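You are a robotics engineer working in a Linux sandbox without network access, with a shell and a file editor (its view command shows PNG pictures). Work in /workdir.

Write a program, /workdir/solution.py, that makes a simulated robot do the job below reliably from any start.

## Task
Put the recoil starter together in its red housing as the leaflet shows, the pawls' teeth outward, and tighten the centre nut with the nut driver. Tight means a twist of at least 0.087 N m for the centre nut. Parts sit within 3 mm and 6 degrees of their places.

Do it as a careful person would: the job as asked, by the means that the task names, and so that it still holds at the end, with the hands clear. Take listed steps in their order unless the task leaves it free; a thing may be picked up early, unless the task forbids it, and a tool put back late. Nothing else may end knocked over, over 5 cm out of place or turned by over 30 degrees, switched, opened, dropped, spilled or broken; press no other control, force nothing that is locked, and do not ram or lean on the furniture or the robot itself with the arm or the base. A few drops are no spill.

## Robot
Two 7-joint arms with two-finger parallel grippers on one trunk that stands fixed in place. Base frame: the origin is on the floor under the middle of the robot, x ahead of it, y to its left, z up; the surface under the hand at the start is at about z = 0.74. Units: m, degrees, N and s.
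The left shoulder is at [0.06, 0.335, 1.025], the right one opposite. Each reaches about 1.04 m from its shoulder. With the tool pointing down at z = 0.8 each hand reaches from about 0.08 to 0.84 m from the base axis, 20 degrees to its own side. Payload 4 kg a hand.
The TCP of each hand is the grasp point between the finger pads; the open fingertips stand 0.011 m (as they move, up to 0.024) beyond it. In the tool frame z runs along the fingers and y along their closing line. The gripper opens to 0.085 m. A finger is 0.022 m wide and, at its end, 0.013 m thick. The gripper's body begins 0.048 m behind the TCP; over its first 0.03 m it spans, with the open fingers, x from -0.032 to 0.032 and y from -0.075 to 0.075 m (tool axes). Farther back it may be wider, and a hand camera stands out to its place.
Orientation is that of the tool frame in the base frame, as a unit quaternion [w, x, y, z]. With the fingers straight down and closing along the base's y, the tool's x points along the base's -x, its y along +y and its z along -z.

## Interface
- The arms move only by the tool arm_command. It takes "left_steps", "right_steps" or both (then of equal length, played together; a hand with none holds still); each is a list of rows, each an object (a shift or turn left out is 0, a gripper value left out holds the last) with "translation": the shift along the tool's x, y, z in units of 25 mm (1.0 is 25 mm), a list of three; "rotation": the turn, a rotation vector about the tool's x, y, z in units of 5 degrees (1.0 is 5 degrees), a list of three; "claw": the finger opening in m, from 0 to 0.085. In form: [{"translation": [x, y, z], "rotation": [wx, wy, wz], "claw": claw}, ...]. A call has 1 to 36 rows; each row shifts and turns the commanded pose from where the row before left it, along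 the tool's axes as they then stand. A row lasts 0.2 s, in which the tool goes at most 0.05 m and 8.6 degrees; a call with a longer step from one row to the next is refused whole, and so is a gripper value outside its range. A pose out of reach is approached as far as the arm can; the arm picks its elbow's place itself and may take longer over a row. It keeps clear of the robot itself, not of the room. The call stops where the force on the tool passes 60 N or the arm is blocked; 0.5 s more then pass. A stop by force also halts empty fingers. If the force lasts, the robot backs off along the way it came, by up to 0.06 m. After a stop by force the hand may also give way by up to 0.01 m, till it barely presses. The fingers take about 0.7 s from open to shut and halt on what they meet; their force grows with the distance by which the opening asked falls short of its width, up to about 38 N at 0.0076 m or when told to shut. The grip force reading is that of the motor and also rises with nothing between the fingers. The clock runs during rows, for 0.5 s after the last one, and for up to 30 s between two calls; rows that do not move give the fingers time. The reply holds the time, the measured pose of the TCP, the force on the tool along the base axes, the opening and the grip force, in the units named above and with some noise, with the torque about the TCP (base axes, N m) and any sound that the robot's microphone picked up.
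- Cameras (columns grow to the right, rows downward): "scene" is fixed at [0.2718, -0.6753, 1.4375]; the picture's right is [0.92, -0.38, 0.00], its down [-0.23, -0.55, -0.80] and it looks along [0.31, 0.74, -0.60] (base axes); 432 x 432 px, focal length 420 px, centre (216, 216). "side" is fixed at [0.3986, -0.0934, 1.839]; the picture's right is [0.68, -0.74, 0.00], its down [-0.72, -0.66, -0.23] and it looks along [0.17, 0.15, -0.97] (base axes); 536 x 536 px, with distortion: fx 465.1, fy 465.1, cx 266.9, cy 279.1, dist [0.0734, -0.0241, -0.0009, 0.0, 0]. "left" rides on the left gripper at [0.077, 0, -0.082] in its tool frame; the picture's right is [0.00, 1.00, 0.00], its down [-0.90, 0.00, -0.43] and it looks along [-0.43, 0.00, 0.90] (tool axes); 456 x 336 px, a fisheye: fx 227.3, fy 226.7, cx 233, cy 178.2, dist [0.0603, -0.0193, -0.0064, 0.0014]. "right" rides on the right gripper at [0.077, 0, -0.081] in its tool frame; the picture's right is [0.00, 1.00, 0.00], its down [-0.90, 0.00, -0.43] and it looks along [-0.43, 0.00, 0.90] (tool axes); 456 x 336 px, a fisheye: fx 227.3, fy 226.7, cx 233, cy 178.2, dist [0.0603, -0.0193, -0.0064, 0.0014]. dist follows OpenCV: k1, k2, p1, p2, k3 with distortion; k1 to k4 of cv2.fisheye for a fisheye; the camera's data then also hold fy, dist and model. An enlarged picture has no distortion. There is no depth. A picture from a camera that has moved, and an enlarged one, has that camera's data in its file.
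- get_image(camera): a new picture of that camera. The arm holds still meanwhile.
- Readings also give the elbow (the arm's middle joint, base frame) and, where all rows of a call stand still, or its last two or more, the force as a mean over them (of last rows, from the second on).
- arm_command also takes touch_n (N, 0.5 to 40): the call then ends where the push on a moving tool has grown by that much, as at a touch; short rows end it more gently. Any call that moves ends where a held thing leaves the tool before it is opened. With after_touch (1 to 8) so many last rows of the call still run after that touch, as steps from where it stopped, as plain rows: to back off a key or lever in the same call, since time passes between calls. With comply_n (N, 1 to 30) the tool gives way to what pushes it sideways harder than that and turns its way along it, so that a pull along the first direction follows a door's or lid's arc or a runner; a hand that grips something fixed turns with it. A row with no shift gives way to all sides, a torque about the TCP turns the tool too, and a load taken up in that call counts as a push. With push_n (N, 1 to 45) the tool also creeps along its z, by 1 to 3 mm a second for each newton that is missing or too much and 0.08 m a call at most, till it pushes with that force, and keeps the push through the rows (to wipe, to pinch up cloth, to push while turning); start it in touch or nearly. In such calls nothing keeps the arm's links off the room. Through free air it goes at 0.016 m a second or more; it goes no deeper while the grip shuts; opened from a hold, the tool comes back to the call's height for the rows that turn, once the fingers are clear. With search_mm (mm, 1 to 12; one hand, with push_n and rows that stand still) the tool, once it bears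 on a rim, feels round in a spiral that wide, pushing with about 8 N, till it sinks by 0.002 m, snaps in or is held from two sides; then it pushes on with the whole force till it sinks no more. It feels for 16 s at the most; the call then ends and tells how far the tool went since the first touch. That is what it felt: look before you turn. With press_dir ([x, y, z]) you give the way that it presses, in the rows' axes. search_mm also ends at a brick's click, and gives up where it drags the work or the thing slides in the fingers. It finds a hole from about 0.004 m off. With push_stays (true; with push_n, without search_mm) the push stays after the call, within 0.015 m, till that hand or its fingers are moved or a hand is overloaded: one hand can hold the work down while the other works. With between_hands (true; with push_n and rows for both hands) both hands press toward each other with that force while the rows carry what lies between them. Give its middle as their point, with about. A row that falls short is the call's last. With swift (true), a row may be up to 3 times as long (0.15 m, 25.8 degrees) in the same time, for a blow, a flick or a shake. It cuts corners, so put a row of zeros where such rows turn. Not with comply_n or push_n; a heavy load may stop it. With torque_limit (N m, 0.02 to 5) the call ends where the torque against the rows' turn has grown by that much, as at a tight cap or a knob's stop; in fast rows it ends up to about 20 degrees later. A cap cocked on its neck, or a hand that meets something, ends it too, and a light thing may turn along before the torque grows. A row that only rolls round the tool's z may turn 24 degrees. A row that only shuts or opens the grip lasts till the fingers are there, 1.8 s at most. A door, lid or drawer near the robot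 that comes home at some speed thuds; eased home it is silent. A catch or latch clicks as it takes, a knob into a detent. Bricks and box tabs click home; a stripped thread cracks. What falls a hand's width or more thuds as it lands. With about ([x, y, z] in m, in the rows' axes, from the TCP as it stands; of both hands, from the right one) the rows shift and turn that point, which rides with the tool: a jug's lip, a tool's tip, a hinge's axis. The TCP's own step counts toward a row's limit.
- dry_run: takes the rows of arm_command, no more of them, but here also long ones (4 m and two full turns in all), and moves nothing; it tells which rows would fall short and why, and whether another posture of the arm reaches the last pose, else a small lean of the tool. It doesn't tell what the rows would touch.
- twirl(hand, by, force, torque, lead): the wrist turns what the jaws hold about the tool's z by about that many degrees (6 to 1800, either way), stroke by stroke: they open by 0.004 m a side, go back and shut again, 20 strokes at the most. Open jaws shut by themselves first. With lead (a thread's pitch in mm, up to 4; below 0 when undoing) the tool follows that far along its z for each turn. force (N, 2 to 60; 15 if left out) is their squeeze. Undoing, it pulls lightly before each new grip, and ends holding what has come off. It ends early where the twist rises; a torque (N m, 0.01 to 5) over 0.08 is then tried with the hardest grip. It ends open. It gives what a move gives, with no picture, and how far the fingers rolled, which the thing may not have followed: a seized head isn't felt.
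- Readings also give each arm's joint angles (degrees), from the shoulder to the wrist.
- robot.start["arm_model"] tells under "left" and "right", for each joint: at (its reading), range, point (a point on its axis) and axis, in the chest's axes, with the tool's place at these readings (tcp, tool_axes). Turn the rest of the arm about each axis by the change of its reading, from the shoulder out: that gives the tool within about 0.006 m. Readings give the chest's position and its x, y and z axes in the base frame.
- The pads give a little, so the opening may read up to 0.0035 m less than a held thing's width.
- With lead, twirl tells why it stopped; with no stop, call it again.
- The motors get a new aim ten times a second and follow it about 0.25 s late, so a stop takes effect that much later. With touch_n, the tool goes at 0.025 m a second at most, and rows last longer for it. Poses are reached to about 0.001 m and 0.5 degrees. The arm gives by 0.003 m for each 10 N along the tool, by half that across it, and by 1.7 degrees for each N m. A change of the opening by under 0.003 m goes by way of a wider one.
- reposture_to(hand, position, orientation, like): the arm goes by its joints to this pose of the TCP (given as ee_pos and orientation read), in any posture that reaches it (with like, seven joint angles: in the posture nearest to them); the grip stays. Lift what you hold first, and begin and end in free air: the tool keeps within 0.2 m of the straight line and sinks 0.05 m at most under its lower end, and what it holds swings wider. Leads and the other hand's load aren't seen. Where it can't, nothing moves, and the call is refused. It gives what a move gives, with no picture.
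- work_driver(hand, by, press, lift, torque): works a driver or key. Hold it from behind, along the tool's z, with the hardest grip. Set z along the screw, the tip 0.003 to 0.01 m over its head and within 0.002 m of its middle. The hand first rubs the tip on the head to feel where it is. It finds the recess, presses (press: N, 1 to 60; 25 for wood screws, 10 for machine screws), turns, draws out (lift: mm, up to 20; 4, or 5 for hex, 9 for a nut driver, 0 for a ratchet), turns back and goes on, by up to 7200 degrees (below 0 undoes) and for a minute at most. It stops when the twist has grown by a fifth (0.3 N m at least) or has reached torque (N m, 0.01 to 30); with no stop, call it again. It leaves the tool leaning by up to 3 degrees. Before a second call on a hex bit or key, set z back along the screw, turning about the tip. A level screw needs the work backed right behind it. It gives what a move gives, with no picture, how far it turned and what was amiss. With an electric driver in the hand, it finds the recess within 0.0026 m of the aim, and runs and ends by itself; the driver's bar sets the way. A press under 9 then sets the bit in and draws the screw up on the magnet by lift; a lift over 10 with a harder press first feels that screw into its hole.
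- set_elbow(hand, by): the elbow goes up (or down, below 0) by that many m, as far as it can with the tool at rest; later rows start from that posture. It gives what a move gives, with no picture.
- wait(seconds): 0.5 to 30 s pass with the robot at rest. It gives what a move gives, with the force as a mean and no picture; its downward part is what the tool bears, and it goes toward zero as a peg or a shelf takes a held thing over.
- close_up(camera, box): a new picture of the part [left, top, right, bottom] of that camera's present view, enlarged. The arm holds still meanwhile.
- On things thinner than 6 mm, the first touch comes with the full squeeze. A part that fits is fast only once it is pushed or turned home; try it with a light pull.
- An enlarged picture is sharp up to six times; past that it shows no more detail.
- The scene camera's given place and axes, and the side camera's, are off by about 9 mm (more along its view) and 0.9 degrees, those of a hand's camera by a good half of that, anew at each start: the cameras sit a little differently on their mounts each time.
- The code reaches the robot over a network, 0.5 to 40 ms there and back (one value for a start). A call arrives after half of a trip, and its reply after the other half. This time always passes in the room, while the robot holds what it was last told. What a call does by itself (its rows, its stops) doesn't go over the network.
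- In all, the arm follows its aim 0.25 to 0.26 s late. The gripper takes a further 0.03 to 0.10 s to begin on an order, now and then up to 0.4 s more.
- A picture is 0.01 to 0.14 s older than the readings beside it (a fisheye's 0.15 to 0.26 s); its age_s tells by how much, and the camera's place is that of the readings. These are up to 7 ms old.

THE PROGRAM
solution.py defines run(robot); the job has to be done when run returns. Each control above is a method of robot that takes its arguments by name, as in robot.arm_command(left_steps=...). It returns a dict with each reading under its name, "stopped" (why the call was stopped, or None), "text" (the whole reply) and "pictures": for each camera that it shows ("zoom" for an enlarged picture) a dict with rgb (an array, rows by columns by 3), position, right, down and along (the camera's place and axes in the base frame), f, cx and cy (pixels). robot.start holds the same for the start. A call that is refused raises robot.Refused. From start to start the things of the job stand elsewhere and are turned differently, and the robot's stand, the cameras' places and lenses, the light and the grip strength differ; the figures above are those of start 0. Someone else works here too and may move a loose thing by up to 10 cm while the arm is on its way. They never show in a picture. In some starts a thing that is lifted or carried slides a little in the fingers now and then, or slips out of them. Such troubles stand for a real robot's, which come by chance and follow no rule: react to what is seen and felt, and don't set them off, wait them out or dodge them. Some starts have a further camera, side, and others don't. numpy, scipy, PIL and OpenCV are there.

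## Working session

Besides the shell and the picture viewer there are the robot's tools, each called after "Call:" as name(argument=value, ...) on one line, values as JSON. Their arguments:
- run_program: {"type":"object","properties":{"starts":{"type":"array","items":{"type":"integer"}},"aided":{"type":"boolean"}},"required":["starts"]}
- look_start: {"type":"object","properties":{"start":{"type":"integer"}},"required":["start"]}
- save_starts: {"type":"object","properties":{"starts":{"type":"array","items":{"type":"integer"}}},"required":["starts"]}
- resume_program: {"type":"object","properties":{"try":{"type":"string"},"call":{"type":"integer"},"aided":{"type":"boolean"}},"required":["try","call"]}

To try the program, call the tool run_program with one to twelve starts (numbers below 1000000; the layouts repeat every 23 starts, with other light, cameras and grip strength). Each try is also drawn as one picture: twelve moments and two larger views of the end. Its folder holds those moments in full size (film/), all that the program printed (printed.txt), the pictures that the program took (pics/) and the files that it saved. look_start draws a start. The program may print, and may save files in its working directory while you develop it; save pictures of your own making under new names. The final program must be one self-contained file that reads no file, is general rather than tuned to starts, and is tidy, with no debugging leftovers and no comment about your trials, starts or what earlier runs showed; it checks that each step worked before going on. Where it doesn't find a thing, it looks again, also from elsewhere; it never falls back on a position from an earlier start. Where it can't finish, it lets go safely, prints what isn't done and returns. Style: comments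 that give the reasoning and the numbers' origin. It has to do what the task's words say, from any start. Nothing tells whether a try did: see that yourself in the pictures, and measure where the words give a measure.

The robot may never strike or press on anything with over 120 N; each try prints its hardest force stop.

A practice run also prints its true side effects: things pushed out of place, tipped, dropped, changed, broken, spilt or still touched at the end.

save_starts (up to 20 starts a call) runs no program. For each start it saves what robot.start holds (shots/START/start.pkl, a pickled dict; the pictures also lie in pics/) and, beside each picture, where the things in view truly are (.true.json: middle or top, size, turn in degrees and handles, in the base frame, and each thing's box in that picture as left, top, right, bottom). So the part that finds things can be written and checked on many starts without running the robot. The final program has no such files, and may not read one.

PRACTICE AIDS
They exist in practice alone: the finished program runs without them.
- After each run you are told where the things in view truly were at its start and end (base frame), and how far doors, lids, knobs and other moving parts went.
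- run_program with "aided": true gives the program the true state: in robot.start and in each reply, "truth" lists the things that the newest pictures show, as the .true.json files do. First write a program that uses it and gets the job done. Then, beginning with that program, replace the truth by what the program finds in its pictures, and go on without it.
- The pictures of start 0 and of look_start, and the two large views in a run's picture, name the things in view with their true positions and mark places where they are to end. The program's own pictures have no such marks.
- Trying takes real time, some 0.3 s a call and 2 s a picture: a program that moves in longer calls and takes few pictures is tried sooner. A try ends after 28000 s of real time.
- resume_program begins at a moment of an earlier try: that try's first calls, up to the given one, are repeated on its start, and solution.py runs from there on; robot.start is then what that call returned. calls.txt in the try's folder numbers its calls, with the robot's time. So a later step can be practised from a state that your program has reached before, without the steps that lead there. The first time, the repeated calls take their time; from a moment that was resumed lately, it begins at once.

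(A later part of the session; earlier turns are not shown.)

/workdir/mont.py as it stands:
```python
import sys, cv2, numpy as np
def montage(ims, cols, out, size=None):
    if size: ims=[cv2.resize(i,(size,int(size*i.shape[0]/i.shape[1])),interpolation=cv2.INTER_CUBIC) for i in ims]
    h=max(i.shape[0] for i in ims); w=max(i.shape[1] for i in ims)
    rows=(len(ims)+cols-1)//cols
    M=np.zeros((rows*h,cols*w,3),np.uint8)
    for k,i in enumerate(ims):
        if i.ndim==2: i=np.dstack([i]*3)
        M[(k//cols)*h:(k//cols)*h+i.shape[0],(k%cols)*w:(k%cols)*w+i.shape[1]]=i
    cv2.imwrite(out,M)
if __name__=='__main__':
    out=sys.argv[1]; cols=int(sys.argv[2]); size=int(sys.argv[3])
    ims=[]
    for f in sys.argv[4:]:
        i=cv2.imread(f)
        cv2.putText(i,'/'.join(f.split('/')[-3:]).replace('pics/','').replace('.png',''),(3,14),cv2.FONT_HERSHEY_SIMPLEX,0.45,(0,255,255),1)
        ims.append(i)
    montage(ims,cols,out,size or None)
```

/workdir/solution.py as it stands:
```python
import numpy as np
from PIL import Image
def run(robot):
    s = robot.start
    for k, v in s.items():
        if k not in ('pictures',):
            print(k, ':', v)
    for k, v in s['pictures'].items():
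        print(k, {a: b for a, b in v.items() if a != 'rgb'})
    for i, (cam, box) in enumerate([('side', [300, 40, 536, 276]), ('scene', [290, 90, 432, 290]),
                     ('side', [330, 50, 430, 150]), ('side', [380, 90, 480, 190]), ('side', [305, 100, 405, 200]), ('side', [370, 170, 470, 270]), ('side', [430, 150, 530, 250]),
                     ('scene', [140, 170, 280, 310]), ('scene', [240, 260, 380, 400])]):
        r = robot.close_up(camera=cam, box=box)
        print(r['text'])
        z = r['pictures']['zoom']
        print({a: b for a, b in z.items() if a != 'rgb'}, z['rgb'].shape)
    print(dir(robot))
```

View /workdir/v/a.png

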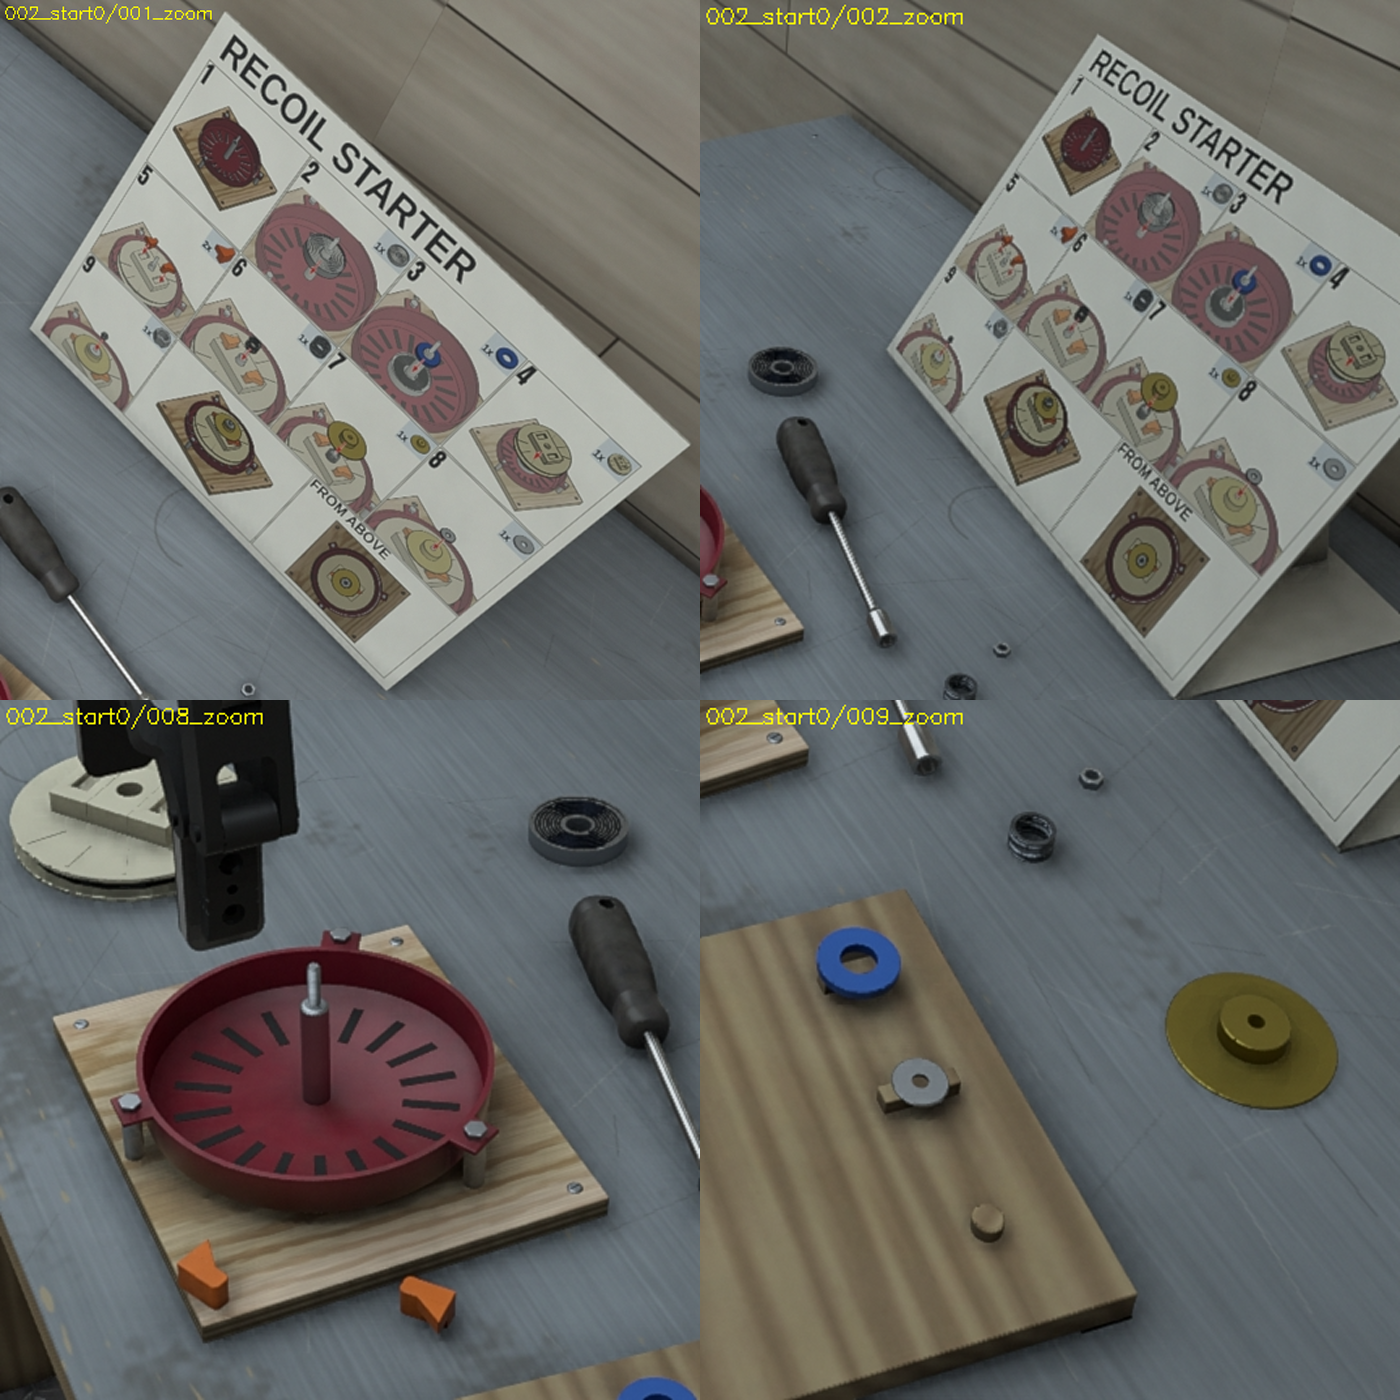

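View /workdir/v/b.png

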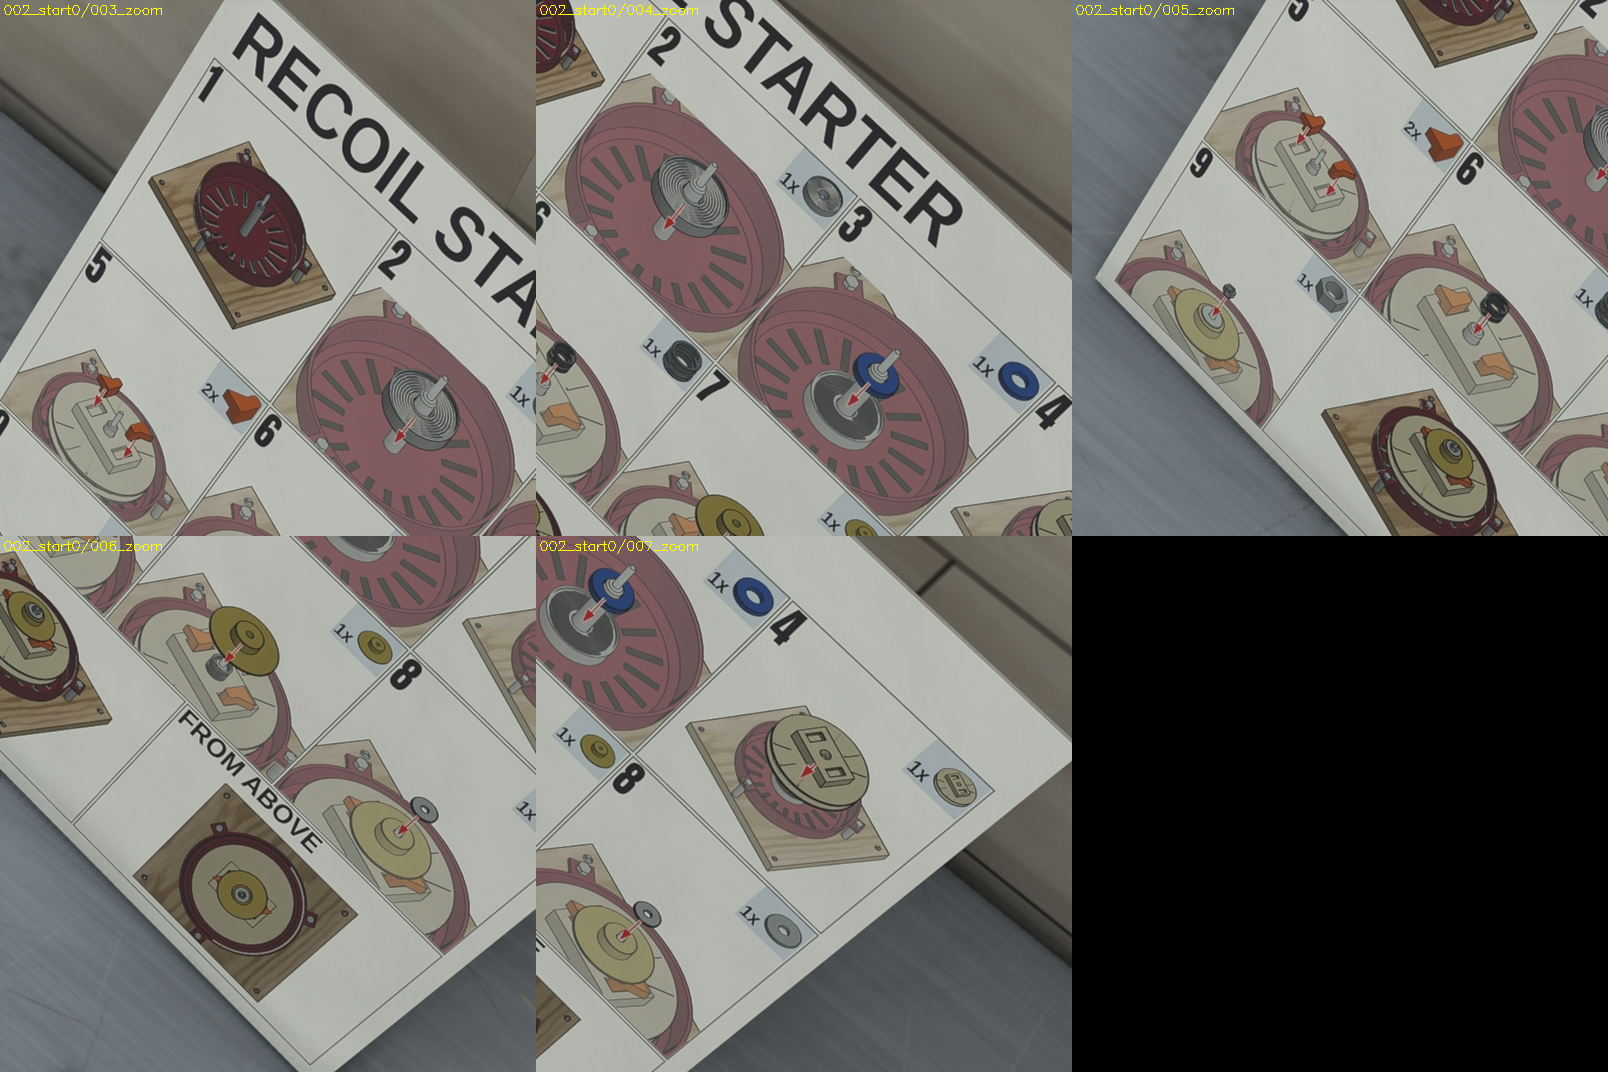

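```bash
cd /workdir; ls shots/*/pics | head -30; python3 mont.py v/a.png 4 0 $(for i in 0 1 2 3 4 5 6 7 8 9 10 11; do echo shots/$i/pics/000_scene.png; done); python3 - <<'EOF'
import pickle, json
for i in range(12):
    s=pickle.load(open(f'shots/{i}/start.pkl','rb'))
    print(i, s['left_ee_pos'], s['right_ee_pos'], s['chest position'], list(s['pictures']), s['pictures']['scene']['position'], s['pictures']['left']['rgb'].shape, s['pictures']['left']['f'], s['pictures']['left'].get('model'))
    th={}
    for c in s['pictures']:
        for t in json.load(open(f'shots/{i}/pics/000_{c}.true.json'))['things']:
            th[(t['name'],tuple(t['centre']))]=t
    print('   ', '; '.join(f"{k[0][-12:]} {t['centre']} {t['yaw']:.0f} {t['tilt'] or ''}" for k,t in sorted(th.items())))
EOF
```

```text
shots/0/pics:
000_left.json
000_left.png
000_left.true.json
000_right.json
000_right.png
000_right.true.json
000_scene.json
000_scene.png
000_scene.true.json
000_side.json
000_side.png
000_side.true.json

shots/1/pics:
000_left.json
000_left.png
000_left.true.json
000_right.json
000_right.png
000_right.true.json
000_scene.json
000_scene.png
000_scene.true.json
000_side.json
000_side.png
000_side.true.json

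shots/10/pics:
000_left.json
0 [0.426, 0.1728, 1.1171] [0.4168, -0.1939, 1.1074] [-0.0001, -0.0, 1.0248] ['scene', 'right', 'left', 'side'] [ 0.2718 -0.6753  1.4375] (336, 456, 3) 227.3 fisheye
    hrust washer [0.606, -0.195, 0.766] -96 ; ction spring [0.722, -0.149, 0.746] -138 ; guide plate [0.745, -0.275, 0.746] -115 ; orange pawl [0.467, -0.045, 0.759] 25 ; orange pawl [0.548, -0.09, 0.747] -138 ; rope reel [0.55, 0.326, 0.755] 129 ; ing cassette [0.786, 0.215, 0.746] -82 ; parts holder [0.55, -0.25, 0.752] -96 ; steel washer [0.599, -0.255, 0.765] -96 
1 [0.4662, 0.2793, 1.0277] [0.5271, -0.1307, 1.0285] [0.0001, 0.0001, 1.0248] ['scene', 'right', 'left', 'side'] [0.5191 0.8011 1.4706] (336, 456, 3) 227.3 fisheye
    hrust washer [0.552, -0.082, 0.766] -89 ; centre nut [0.413, 0.052, 0.742] 137 ; ction spring [0.466, 0.049, 0.758] -16 ; guide plate [0.736, -0.209, 0.746] -115 ; nut driver [0.728, 0.135, 0.755] -80 ; orange pawl [0.538, 0.155, 0.763] -128 ; orange pawl [0.712, -0.044, 0.747] -137 ; rope reel [0.571, 0.352, 0.755] 123 ; ing cassette [0.736, 0.31, 0.746] 110 ; parts holder [0.503, -0.142, 0.752] -89 ; steel washer [0.553, -0.142, 0.765] -89 
2 [0.4017, 0.2237, 1.0992] [0.4961, -0.2217, 1.0352] [0.0001, 0.0001, 1.0248] ['scene', 'right', 'left', 'side'] [0.3139 0.619  1.4995] (336, 456, 3) 227.3 fisheye
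    hrust washer [0.629, -0.198, 0.766] -96 ; centre nut [0.597, -0.081, 0.742] 160 ; ction spring [0.439, -0.353, 0.746] -167 ; guide plate [0.743, -0.228, 0.746] 169 ; orange pawl [0.434, -0.092, 0.747] -168 ; orange pawl [0.59, 0.092, 0.763] -125 ; rope reel [0.602, 0.272, 0.755] 72 ; ing cassette [0.749, 0.238, 0.746] 89 ; parts holder [0.573, -0.253, 0.752] -96 ; steel washer [0.623, -0.258, 0.765] -96 
3 [0.4671, 0.2777, 1.0344] [0.4352, -0.1487, 1.0587] [-0.0002, -0.0001, 1.0248] ['scene', 'right', 'left', 'side'] [0.0581 0.6494 2.0001] (336, 456, 3) 227.3 fisheye
    hrust washer [0.63, -0.24, 0.766] -110 ; ction spring [0.535, -0.063, 0.762] -161 ; guide plate [0.746, -0.29, 0.746] -112 ; nut driver [0.712, 0.078, 0.755] -95 ; orange pawl [0.425, -0.066, 0.747] 161 ; orange pawl [0.653, 0.075, 0.759] -80 ; rope reel [0.543, 0.356, 0.755] -128 ; ing cassette [0.829, 0.249, 0.746] 29 ; parts holder [0.562, -0.279, 0.752] -110 ; steel washer [0.609, -0.296, 0.765] -110 
4 [0.4597, 0.2901, 1.0566] [0.45, -0.0945, 1.0871] [-0.0001, 0.0, 1.0249] ['scene', 'right', 'left', 'side'] [ 0.2729 -0.5384  1.3697] (336, 456, 3) 227.3 fisheye
    hrust washer [0.622, -0.075, 0.766] -86 ; centre nut [0.424, -0.194, 0.742] 167 ; ction spring [0.701, -0.113, 0.747] -68 6; guide plate [0.736, -0.091, 0.746] -168 ; nut driver [0.741, 0.201, 0.755] -81 ; orange pawl [0.526, 0.186, 0.763] 49 ; orange pawl [0.786, -0.053, 0.744] 112 90; rope reel [0.505, 0.409, 0.755] -175 ; ing cassette [0.745, 0.377, 0.746] -116 ; parts holder [0.576, -0.138, 0.752] -86 ; steel washer [0.626, -0.135, 0.765] -86 
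5 [0.4524, 0.3017, 1.0334] [0.4452, -0.1155, 1.0584] [0.0001, -0.0001, 1.025] ['scene', 'right', 'left', 'side'] [ 0.3929 -0.616   1.4476] (336, 456, 3) 227.3 fisheye
    hrust washer [0.55, -0.136, 0.766] -90 ; centre nut [0.403, -0.27, 0.742] -105 ; ction spring [0.469, 0.022, 0.758] -108 ; guide plate [0.664, -0.172, 0.746] 80 ; nut driver [0.698, 0.08, 0.755] -91 ; orange pawl [0.44, 0.088, 0.747] 27 ; orange pawl [0.609, 0.134, 0.763] -79 ; rope reel [0.517, 0.383, 0.755] 49 ; ing cassette [0.744, 0.36, 0.746] 60 ; parts holder [0.5, -0.196, 0.752] -90 ; steel washer [0.55, -0.196, 0.765] -90 
6 [0.4456, 0.1129, 1.1262] [0.4214, -0.1843, 1.0867] [-0.0, 0.0001, 1.0248] ['scene', 'right', 'left', 'side'] [ 0.9017 -0.4573  1.6193] (336, 456, 3) 227.3 fisheye
    hrust washer [0.519, -0.213, 0.766] -83 ; centre nut [0.573, -0.415, 0.742] 1 ; ction spring [0.552, -0.133, 0.75] -4 90; guide plate [0.636, -0.362, 0.746] -13 ; orange pawl [0.505, -0.109, 0.759] 129 ; orange pawl [0.559, 0.113, 0.759] 29 ; rope reel [0.512, 0.299, 0.755] -29 ; ing cassette [0.689, 0.257, 0.746] 57 ; parts holder [0.477, -0.279, 0.752] -83 ; steel washer [0.526, -0.273, 0.765] -83 
7 [0.49, 0.3911, 1.0543] [0.4855, -0.5419, 1.0954] [0.0001, -0.0001, 1.0247] ['scene', 'right', 'left', 'side'] [ 0.672  -0.6651  1.6848] (336, 456, 3) 227.3 fisheye
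    hrust washer [0.579, -0.039, 0.766] -92 ; ction spring [0.615, 0.144, 0.762] -58 ; guide plate [0.714, -0.181, 0.746] -14 ; nut driver [0.747, 0.22, 0.755] -80 ; orange pawl [0.456, 0.23, 0.759] -171 ; orange pawl [0.739, -0.219, 0.747] -64 ; rope reel [0.544, 0.432, 0.755] 143 ; ing cassette [0.701, 0.479, 0.746] -6 ; steel washer [0.577, -0.099, 0.765] -92 
8 [0.5059, 0.1989, 1.0287] [0.4957, -0.2234, 1.0211] [-0.0002, 0.0001, 1.0248] ['scene', 'right', 'left', 'side'] [ 0.8031 -0.4293  1.6175] (336, 456, 3) 227.3 fisheye
    hrust washer [0.607, -0.106, 0.766] -92 ; centre nut [0.59, -0.204, 0.758] 34 ; ction spring [0.448, -0.293, 0.746] -4 ; guide plate [0.752, -0.135, 0.746] 100 ; nut driver [0.73, 0.103, 0.755] -82 ; orange pawl [0.58, -0.036, 0.75] 88 90; orange pawl [0.626, -0.298, 0.747] 12 ; rope reel [0.537, 0.363, 0.755] -79 ; ing cassette [0.702, 0.324, 0.746] -88 ; parts holder [0.555, -0.164, 0.752] -92 ; steel washer [0.605, -0.166, 0.765] -92 
9 [0.4498, 0.3045, 1.1021] [0.4365, -0.1448, 1.0912] [-0.0001, -0.0, 1.0249] ['scene', 'right', 'left', 'side'] [0.1659 0.7892 1.5883] (336, 456, 3) 227.3 fisheye
    hrust washer [0.535, -0.106, 0.766] -87 ; ction spring [0.576, 0.022, 0.758] -146 ; guide plate [0.644, -0.121, 0.746] 91 ; orange pawl [0.378, -0.257, 0.752] 125 90; orange pawl [0.454, 0.206, 0.759] 149 ; rope reel [0.486, 0.478, 0.755] 170 ; ing cassette [0.674, 0.241, 0.746] 74 ; parts holder [0.489, -0.169, 0.752] -87 ; steel washer [0.539, -0.166, 0.765] -87 
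10 [0.4268, 0.1712, 1.1086] [0.4341, -0.1516, 1.1272] [0.0001, -0.0001, 1.0249] ['scene', 'right', 'left', 'side'] [0.0885 0.8971 1.7555] (336, 456, 3) 227.3 fisheye
    hrust washer [0.58, -0.16, 0.766] -99 ; ction spring [0.77, -0.088, 0.746] 164 ; guide plate [0.765, -0.22, 0.746] 172 ; orange pawl [0.596, 0.132, 0.763] 136 ; orange pawl [0.686, -0.173, 0.747] -14 ; rope reel [0.532, 0.332, 0.755] 56 ; ing cassette [0.75, 0.335, 0.746] 11 ; parts holder [0.522, -0.211, 0.752] -99 ; steel washer [0.571, -0.219, 0.765] -99 
11 [0.3967, 0.2328, 1.1175] [0.4479, -0.1046, 1.1177] [0.0001, -0.0, 1.0247] ['scene', 'right', 'left', 'side'] [0.1715 1.0963 1.6101] (336, 456, 3) 227.3 fisheye
    hrust washer [0.561, -0.108, 0.766] -72 ; ction spring [0.642, -0.267, 0.746] 53 ; guide plate [0.718, -0.085, 0.746] -38 ; orange pawl [0.404, -0.176, 0.747] -7 180; orange pawl [0.734, -0.143, 0.747] 153 180; rope reel [0.655, 0.447, 0.755] 114 ; ing cassette [0.672, 0.289, 0.746] 29 ; parts holder [0.533, -0.18, 0.752] -72 ; steel washer [0.58, -0.164, 0.765] -72 
```

View /workdir/v/a.png

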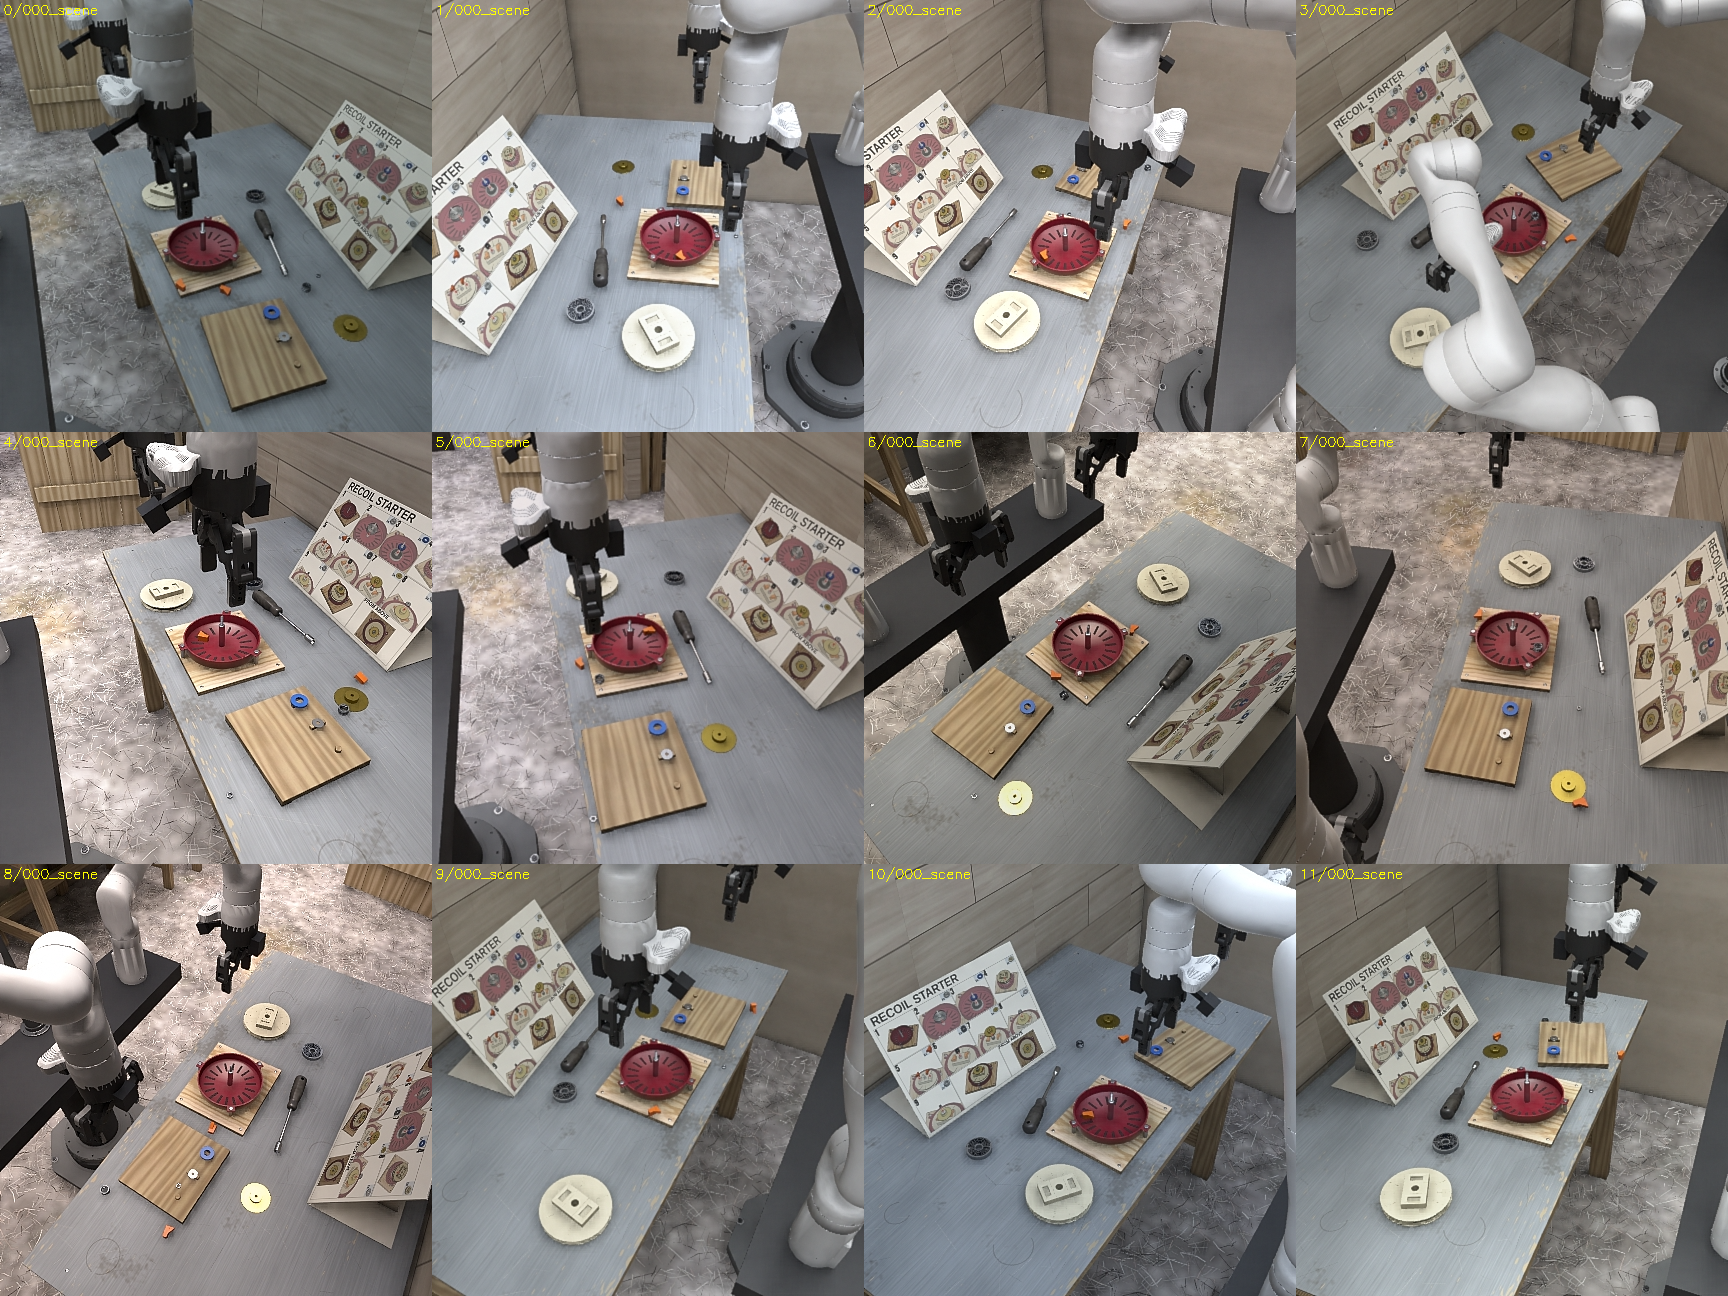

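```bash
cd /workdir; mkdir -p dev; cat > dev/x0.py <<'EOF'
import math, pickle
import numpy as np, cv2
from scipy.spatial.transform import Rotation as Rot

def rz(d): return Rot.from_euler('z', d, degrees=True).as_matrix()
def ry(d): return Rot.from_euler('y', d, degrees=True).as_matrix()
def rx(d): return Rot.from_euler('x', d, degrees=True).as_matrix()
DOWN = np.diag([-1., 1, -1])
class X:
    def __init__(s, robot):
        s.r = robot; s.last = robot.start; s.log = []; s.truth = robot.start.get('truth')
    def pose(s, h, rd=None):
        rd = rd or s.last
        q = rd[h + '_orientation']
        return np.array(rd[h + '_ee_pos']), Rot.from_quat([q[1], q[2], q[3], q[0]]).as_matrix()
    def call(s, name, **k):
        r = getattr(s.r, name)(**k)
        if 'left_ee_pos' in r: s.last = r
        if r.get('stopped'): print('STOPPED', r['stopped'])
        return r
    def rows(s, p0, R0, p, R, claw=None, step=0.04, ang=8.):
        rv = Rot.from_matrix(R0.T @ R).as_rotvec()
        n = max(1, math.ceil(np.linalg.norm(p - p0) / step), math.ceil(np.degrees(np.linalg.norm(rv)) / ang))
        out = []
        for i in range(n):
            Ri = R0 @ Rot.from_rotvec(rv * i / n).as_matrix()
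            row = dict(translation=(Ri.T @ (p - p0) / n / 0.025).tolist(), rotation=(np.degrees(rv) / n / 5).tolist())
            if claw is not None: row['claw'] = claw
            out.append(row)
        return out
    def move(s, h, p, R=None, claw=None, step=0.04, ang=8., verbose=False, **k):
        p0, R0 = s.pose(h); p = np.array(p, float)
        if R is None: R = R0
        rows = s.rows(p0, R0, p, R, claw, step, ang)
        for i in range(0, len(rows), 36):
            r = s.call('arm_command', **{h + '_steps': rows[i:i + 36]}, **k)
        p1, R1 = s.pose(h)
        if verbose: print(h, 't', r['t'], 'err mm', np.round((p1 - p) * 1000, 2), 'deg', np.round(np.degrees(Rot.from_matrix(R1 @ R.T).as_rotvec()), 2), 'F', r[h + '_contact_force'], 'q', r[h + '_joint angles'], list(r['pictures']))
        return r
    def claw(s, h, w):
        return s.call('arm_command', **{h + '_steps': [dict(claw=w)]})
    def shot(s, cam, box=None, tag=''):
        r = s.call('get_image', camera=cam) if box is None else s.call('close_up', camera=cam, box=[int(round(b)) for b in box])
        pic = r['pictures'][cam if box is None else 'zoom']
        d = dict(pic); d['cam'] = cam; d['tag'] = tag
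        for h in ('left', 'right'): d[h] = s.pose(h); d[h + '_w'] = s.last[h + '_grip_width']
        d['truth'] = r.get('truth')
        s.log.append(d)
        return d
    def project(s, h, P):
        c = s.r.start['pictures'][h]; p0, R0 = s.pose(h, s.r.start); p, R = s.pose(h)
        A = R @ R0.T @ np.array([c['right'], c['down'], c['along']]).T
        o = p + R @ R0.T @ (c['position'] - p0)
        v = A.T @ (np.array(P) - o)
        th = math.atan2(math.hypot(v[0], v[1]), v[2]); k = c.get('dist', [0] * 4)
        td = th * (1 + k[0] * th**2 + k[1] * th**4 + k[2] * th**6 + k[3] * th**8)
        n = math.hypot(v[0], v[1]) + 1e-12
        return np.array([c['cx'] + c['f'] * td * v[0] / n, c['cy'] + c['f'] * td * v[1] / n]), np.linalg.norm(v)
    def zoom(s, h, P, half, tag=''):
        uv, d = s.project(h, P)
        hh = max(28, 227 * half / d); hw = hh * 456 / 336
        return s.shot(h, [uv[0] - hw, uv[1] - hh, uv[0] + hw, uv[1] + hh], tag)
    def view(s, h, P, dist, R, off=0., **k):
        # puts P on the camera's axis (or off degrees above it)
        a = math.radians(25.5 - off)
        v = np.array([0.077, 0, -0.082]) + dist * np.array([-math.sin(a), 0, math.cos(a)])
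        return s.move(h, np.array(P) - R @ v, R, **k)
    def save(s, name='log.pkl'):
        pickle.dump(s.log, open(name, 'wb'))
EOF
cat dev/x0.py > solution.py; cat >> solution.py <<'EOF'
def run(robot):
    x = X(robot)
    T = {}
    for t in robot.start['truth']: T.setdefault(t['name'], []).append(np.array(t['centre']))
    r = x.move('left', [0.45, 0.40, 1.05], DOWN, verbose=True)
    print(r['text'])
    r = x.move('left', [0.45, 0.40, 1.05], DOWN, verbose=True)
    r = x.call('wait', seconds=0.5); print(r['text'])
    for yaw in (0, -90, -180):
        R = rz(yaw) @ DOWN
        x.view('right', T['orange pawl'][0], 0.15, R, verbose=True)
        x.shot('right', tag='pawl')
        x.zoom('right', T['orange pawl'][0], 0.02, 'pawl')
    for yaw in (-180, -90, 0):
        R = rz(yaw) @ DOWN
        x.view('right', [0.55, 0.06, 0.79], 0.25, R, verbose=True)
        x.shot('right', tag='housing')
        x.zoom('right', [0.55, 0.06, 0.78], 0.11, 'housing')
    x.save()
EOF
```

```text
(no output)
```

Call:
run_program(starts=[0], aided=true)

```text
start 0: the program ran to its end; ended at 20 s after 21 calls; force stops 0; side effects: none; picture: runs/003_start0/film.png
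truly, at the start (base frame, m): spring cassette middle [0.786, 0.215, 0.746], turned -82.0 degrees; blue thrust washer middle [0.606, -0.195, 0.766], turned -96.0 degrees; rope reel middle [0.55, 0.326, 0.755], turned 129.0 degrees; orange pawl middle [0.548, -0.09, 0.747], turned -138.0 degrees; orange pawl middle [0.467, -0.045, 0.759], turned 25.0 degrees; friction spring middle [0.722, -0.149, 0.746], turned -138.0 degrees; guide plate middle [0.745, -0.275, 0.746], turned -115.0 degrees; steel washer middle [0.599, -0.255, 0.765], turned -96.0 degrees; starter parts holder middle [0.55, -0.25, 0.752], turned -96.0 degrees
truly, at the end (base frame, m): spring cassette middle [0.786, 0.215, 0.746], turned -82.0 degrees; blue thrust washer middle [0.606, -0.195, 0.766], turned -96.0 degrees; rope reel middle [0.55, 0.326, 0.755], turned 129.0 degrees; orange pawl middle [0.548, -0.09, 0.747], turned -138.0 degrees; orange pawl middle [0.467, -0.045, 0.759], turned 25.0 degrees; friction spring middle [0.722, -0.149, 0.746], turned -138.0 degrees; guide plate middle [0.745, -0.275, 0.746], turned -115.0 degrees; steel washer middle [0.599, -0.255, 0.765], turned -96.0 degrees; nut driver middle [0.726, 0.018, 0.755], turned -102.0 degrees; starter parts holder middle [0.55, -0.25, 0.752], turned -96.0 degrees
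, 77.7, 175.7] []
t: 1.9
left_ee_pos: [0.4509, 0.3984, 1.0501]
left_orientation: [0.0, 0.001, 1.0, -0.002]
left_contact_force: [-0.5, 0.8, 0.0]
left_moment: [0.03, 0.01, -0.01]
left_grip_width: 0.0849
left_finger_force: 0.1
left_joint angles: [-46.3, 18.7, -49.2, 90.2, 14.2, 77.7, 175.7]
left_elbow: [0.1439, 0.4301, 1.4255]
right_ee_pos: [0.4169, -0.194, 1.1074]
right_orientation: [0.0, 0.0, 1.0, 0.0]
right_contact_force: [-0.2, -0.1, -0.5]
right_moment: [0.0, 0.01, 0.0]
right_grip_width: 0.085
right_finger_force: 0.0
right_joint angles: [-28.3, 21.8, -71.5, 83.4, 20.6, 89.4, 137.8]
right_elbow: [0.1911, -0.4098, 1.419]
left joints allow a turn about the tool's z of: [50.0, -360.0]
chest position: [-0.0001, -0.0001, 1.0248]
chest axes: [[1.0, 0.0001, 0.0], [-0.0001, 1.0, 0.0001], [0.0, -0.0001, 1.0]]
left t 2.7 err mm [ 0.1  1.  -0.2] deg [0. 0. 0.] F [0.5, 0.4, 0.5] q [-46.5, 18.6, -48.9, 90.3, 14.3, 77.7, 176.0] []
t: 3.7
left_ee_pos: [0.4501, 0.4008, 1.0499]
left_orientation: [0.0, 0.0, 1.0, 0.0]
left_contact_force: [0.3, 0.4, -0.2]
left_mean force: [0.13, -0.17, 0.22]
left_moment: [-0.01, 0.03, 0.0]
left_grip_width: 0.0849
left_finger_force: 0.0
left_joint angles: [-46.4, 18.6, -48.9, 90.2, 14.3, 77.7, 176.0]
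left_elbow: [0.1455, 0.4271, 1.424]
right_ee_pos: [0.4168, -0.1939, 1.1074]
right_orientation: [0.0, 0.0, 1.0, 0.0]
right_contact_force: [-0.3, -0.2, -0.2]
right_mean force: [0.01, 0.03, 0.12]
right_moment: [0.0, -0.02, 0.01]
right_grip_width: 0.085
right_finger_force: 0.1
right_joint angles: [-28.2, 21.8, -71.5, 83.4, 20.6, 89.4, 137.8]
right_elbow: [0.1911, -0.4098, 1.419]
chest position: [-0.0001, -0.0, 1.0248]
chest axes: [[1.0, 0.0, 0.0], [0.0, 1.0, 0.0], [0.0, 0.0, 1.0]]
right t 6.0 err mm [-0.72  0.3   0.91] deg [-0.11  0.11  0.  ] F [-0.1, 0.1, 0.5] q [1.7, 57.6, -47.7, 80.1, 44.9, 62.2, 122.9] []
right t 9.1 err mm [ 1.7  -0.28 -0.59] deg [-0.08 -0.08  0.08] F [-0.2, 0.0, 0.5] q [9.5, 49.7, -27.4, 84.4, 26.4, 52.2, 45.2] []
right t 12.1 err mm [-0.28  0.3   0.11] deg [ 0.46  0.   -0.11] F [0.0, -0.1, 0.0] q [24.2, 45.4, -3.8, 86.9, 3.2, 47.6, -29.2] []
right t 13.9 err mm [-1.23  0.1  -1.15] deg [-0.46  0.23 -0.  ] F [0.0, 0.2, -0.4] q [36.1, 53.9, -2.5, 41.8, 2.3, 84.8, -37.8] []
right t 17.0 err mm [ 1.3  -0.83  0.55] deg [-0.08 -0.41  0.16] F [0.3, 0.5, 1.0] q [34.3, 53.7, -19.0, 44.2, 15.7, 83.7, 42.6] []
right t 20.0 err mm [0.13 0.   0.25] deg [ 0.23  0.   -0.11] F [-0.7, -0.7, 0.6] q [24.0, 50.5, -39.3, 58.5, 29.6, 79.6, 122.7] []
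```

```bash
cd /workdir; R=runs/003_start0; ls $R $R/pics; cat $R/calls.txt | cut -c1-200 | head -8; python3 mont.py v/a.png 3 0 $(ls $R/pics/*.png | grep -v 000_ | awk 'NR%2==1') $(ls $R/pics/*.png | grep -v 000_ | awk 'NR%2==0')
```

```text
runs/003_start0:
calls.txt
film
film.png
log.pkl
pics
printed.txt
solution.py

runs/003_start0/pics:
000_left.json
000_left.png
000_right.json
000_right.png
000_scene.json
000_scene.png
000_side.json
000_side.png
006_right.json
006_right.png
007_zoom.json
007_zoom.png
009_right.json
009_right.png
010_zoom.json
010_zoom.png
013_right.json
013_right.png
014_zoom.json
014_zoom.png
016_right.json
016_right.png
017_zoom.json
017_zoom.png
019_right.json
019_right.png
020_zoom.json
020_zoom.png
023_right.json
023_right.png
024_zoom.json
024_zoom.png
1 1.9 s arm_command
2 2.7 s arm_command
3 3.7 s wait
4 6.0 s arm_command
5 6.1 s get_image
6 6.1 s close_up
7 9.1 s arm_command
8 9.1 s get_image
```

View /workdir/v/a.png

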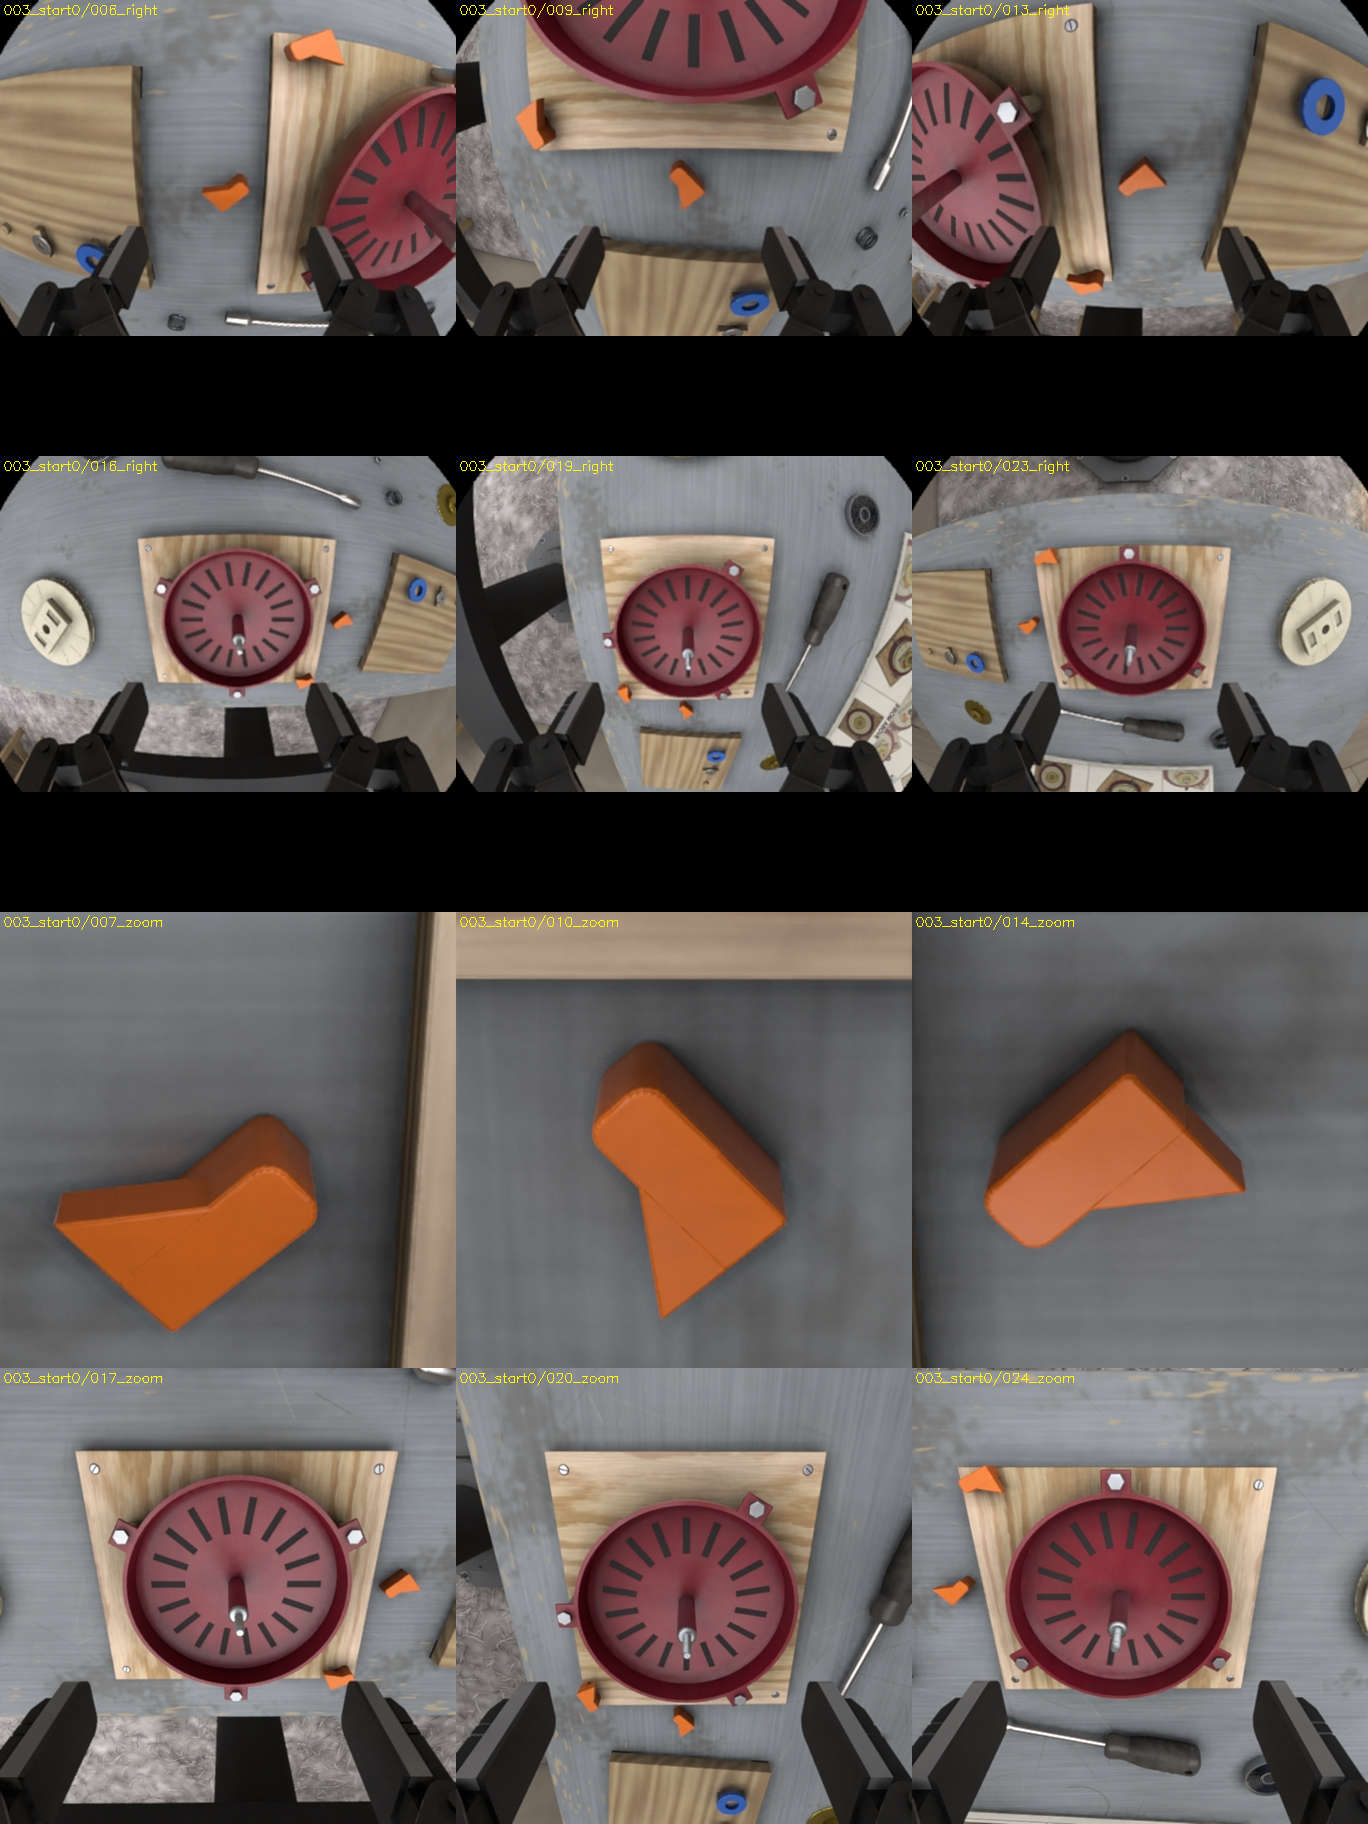

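```bash
cd /workdir; sed -i 's/hh = max(28, 227 \* half \/ d); hw = hh \* 456 \/ 336/hh = max(30, 227 * half \/ d); hw = hh/' dev/x0.py; cat dev/x0.py > solution.py; cat >> solution.py <<'EOF'
def run(robot):
    x = X(robot)
    T = {}
    for t in robot.start['truth']: T.setdefault(t['name'], []).append(np.array(t['centre']))
    x.move('left', [0.45, 0.40, 1.05], DOWN)
    for i in range(4):
        r = x.call('arm_command', left_steps=[dict()]); print('zero', r['left_ee_pos'])
    for d in [0.0005] * 6 + [-0.0005] * 12 + [0.0005] * 6:
        r = x.call('arm_command', left_steps=[dict(translation=[0, d / 0.025, 0])]); print(d, r['left_ee_pos'])
    H = [0.55, 0.055, 0.77]
    def tilt(yaw, t): return rz(yaw) @ ry(t) @ DOWN
    for yaw, t in ((0, 0), (-90, 0), (-180, 0), (-90, 25), (-90, -25)):
        x.view('right', H, 0.25, tilt(yaw, t), verbose=True)
        x.zoom('right', H, 0.11, 'housing')
        x.zoom('right', [0.55, 0.055, 0.80], 0.035, 'post')
    x.move('right', [0.55, -0.1, 0.95], DOWN)
    for name, P, half in (('pawl', T['orange pawl'][0], 0.02), ('blue', T['blue thrust washer'][0], 0.03), ('steel', T['steel washer'][0], 0.025), ('plate', T['guide plate'][0], 0.045),
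                    ('spring', T['friction spring'][0], 0.02), ('nut', [0.77, -0.126, 0.742], 0.02), ('socket', [0.705, -0.08, 0.747], 0.02)):
        for yaw, t in ((0, 20), (0, -25), (-90, -20)):
            if name == 'pawl' and yaw == -90: yaw = 40
            x.view('right', P, 0.20, tilt(yaw, t), verbose=True)
            x.zoom('right', P, half, name)
    x.move('right', [0.45, -0.3, 1.05], DOWN)
    for yaw, t in ((0, 0), (90, 0), (180, 0), (90, 25), (90, -25)):
        x.view('left', H, 0.25, tilt(yaw, t), verbose=True)
        x.zoom('left', H, 0.11, 'housing')
    for name, P, half in (('driver', [0.726, 0.018, 0.755], 0.12), ('cassette', T['spring cassette'][0], 0.04), ('reel', T['rope reel'][0], 0.08)):
        for yaw, t in ((0, 20), (0, -25), (40, -20)):
            x.view('left', P, 0.22, tilt(yaw, t), verbose=True)
            x.zoom('left', P, half, name)
    x.save()
EOF
```

```text
(no output)
```

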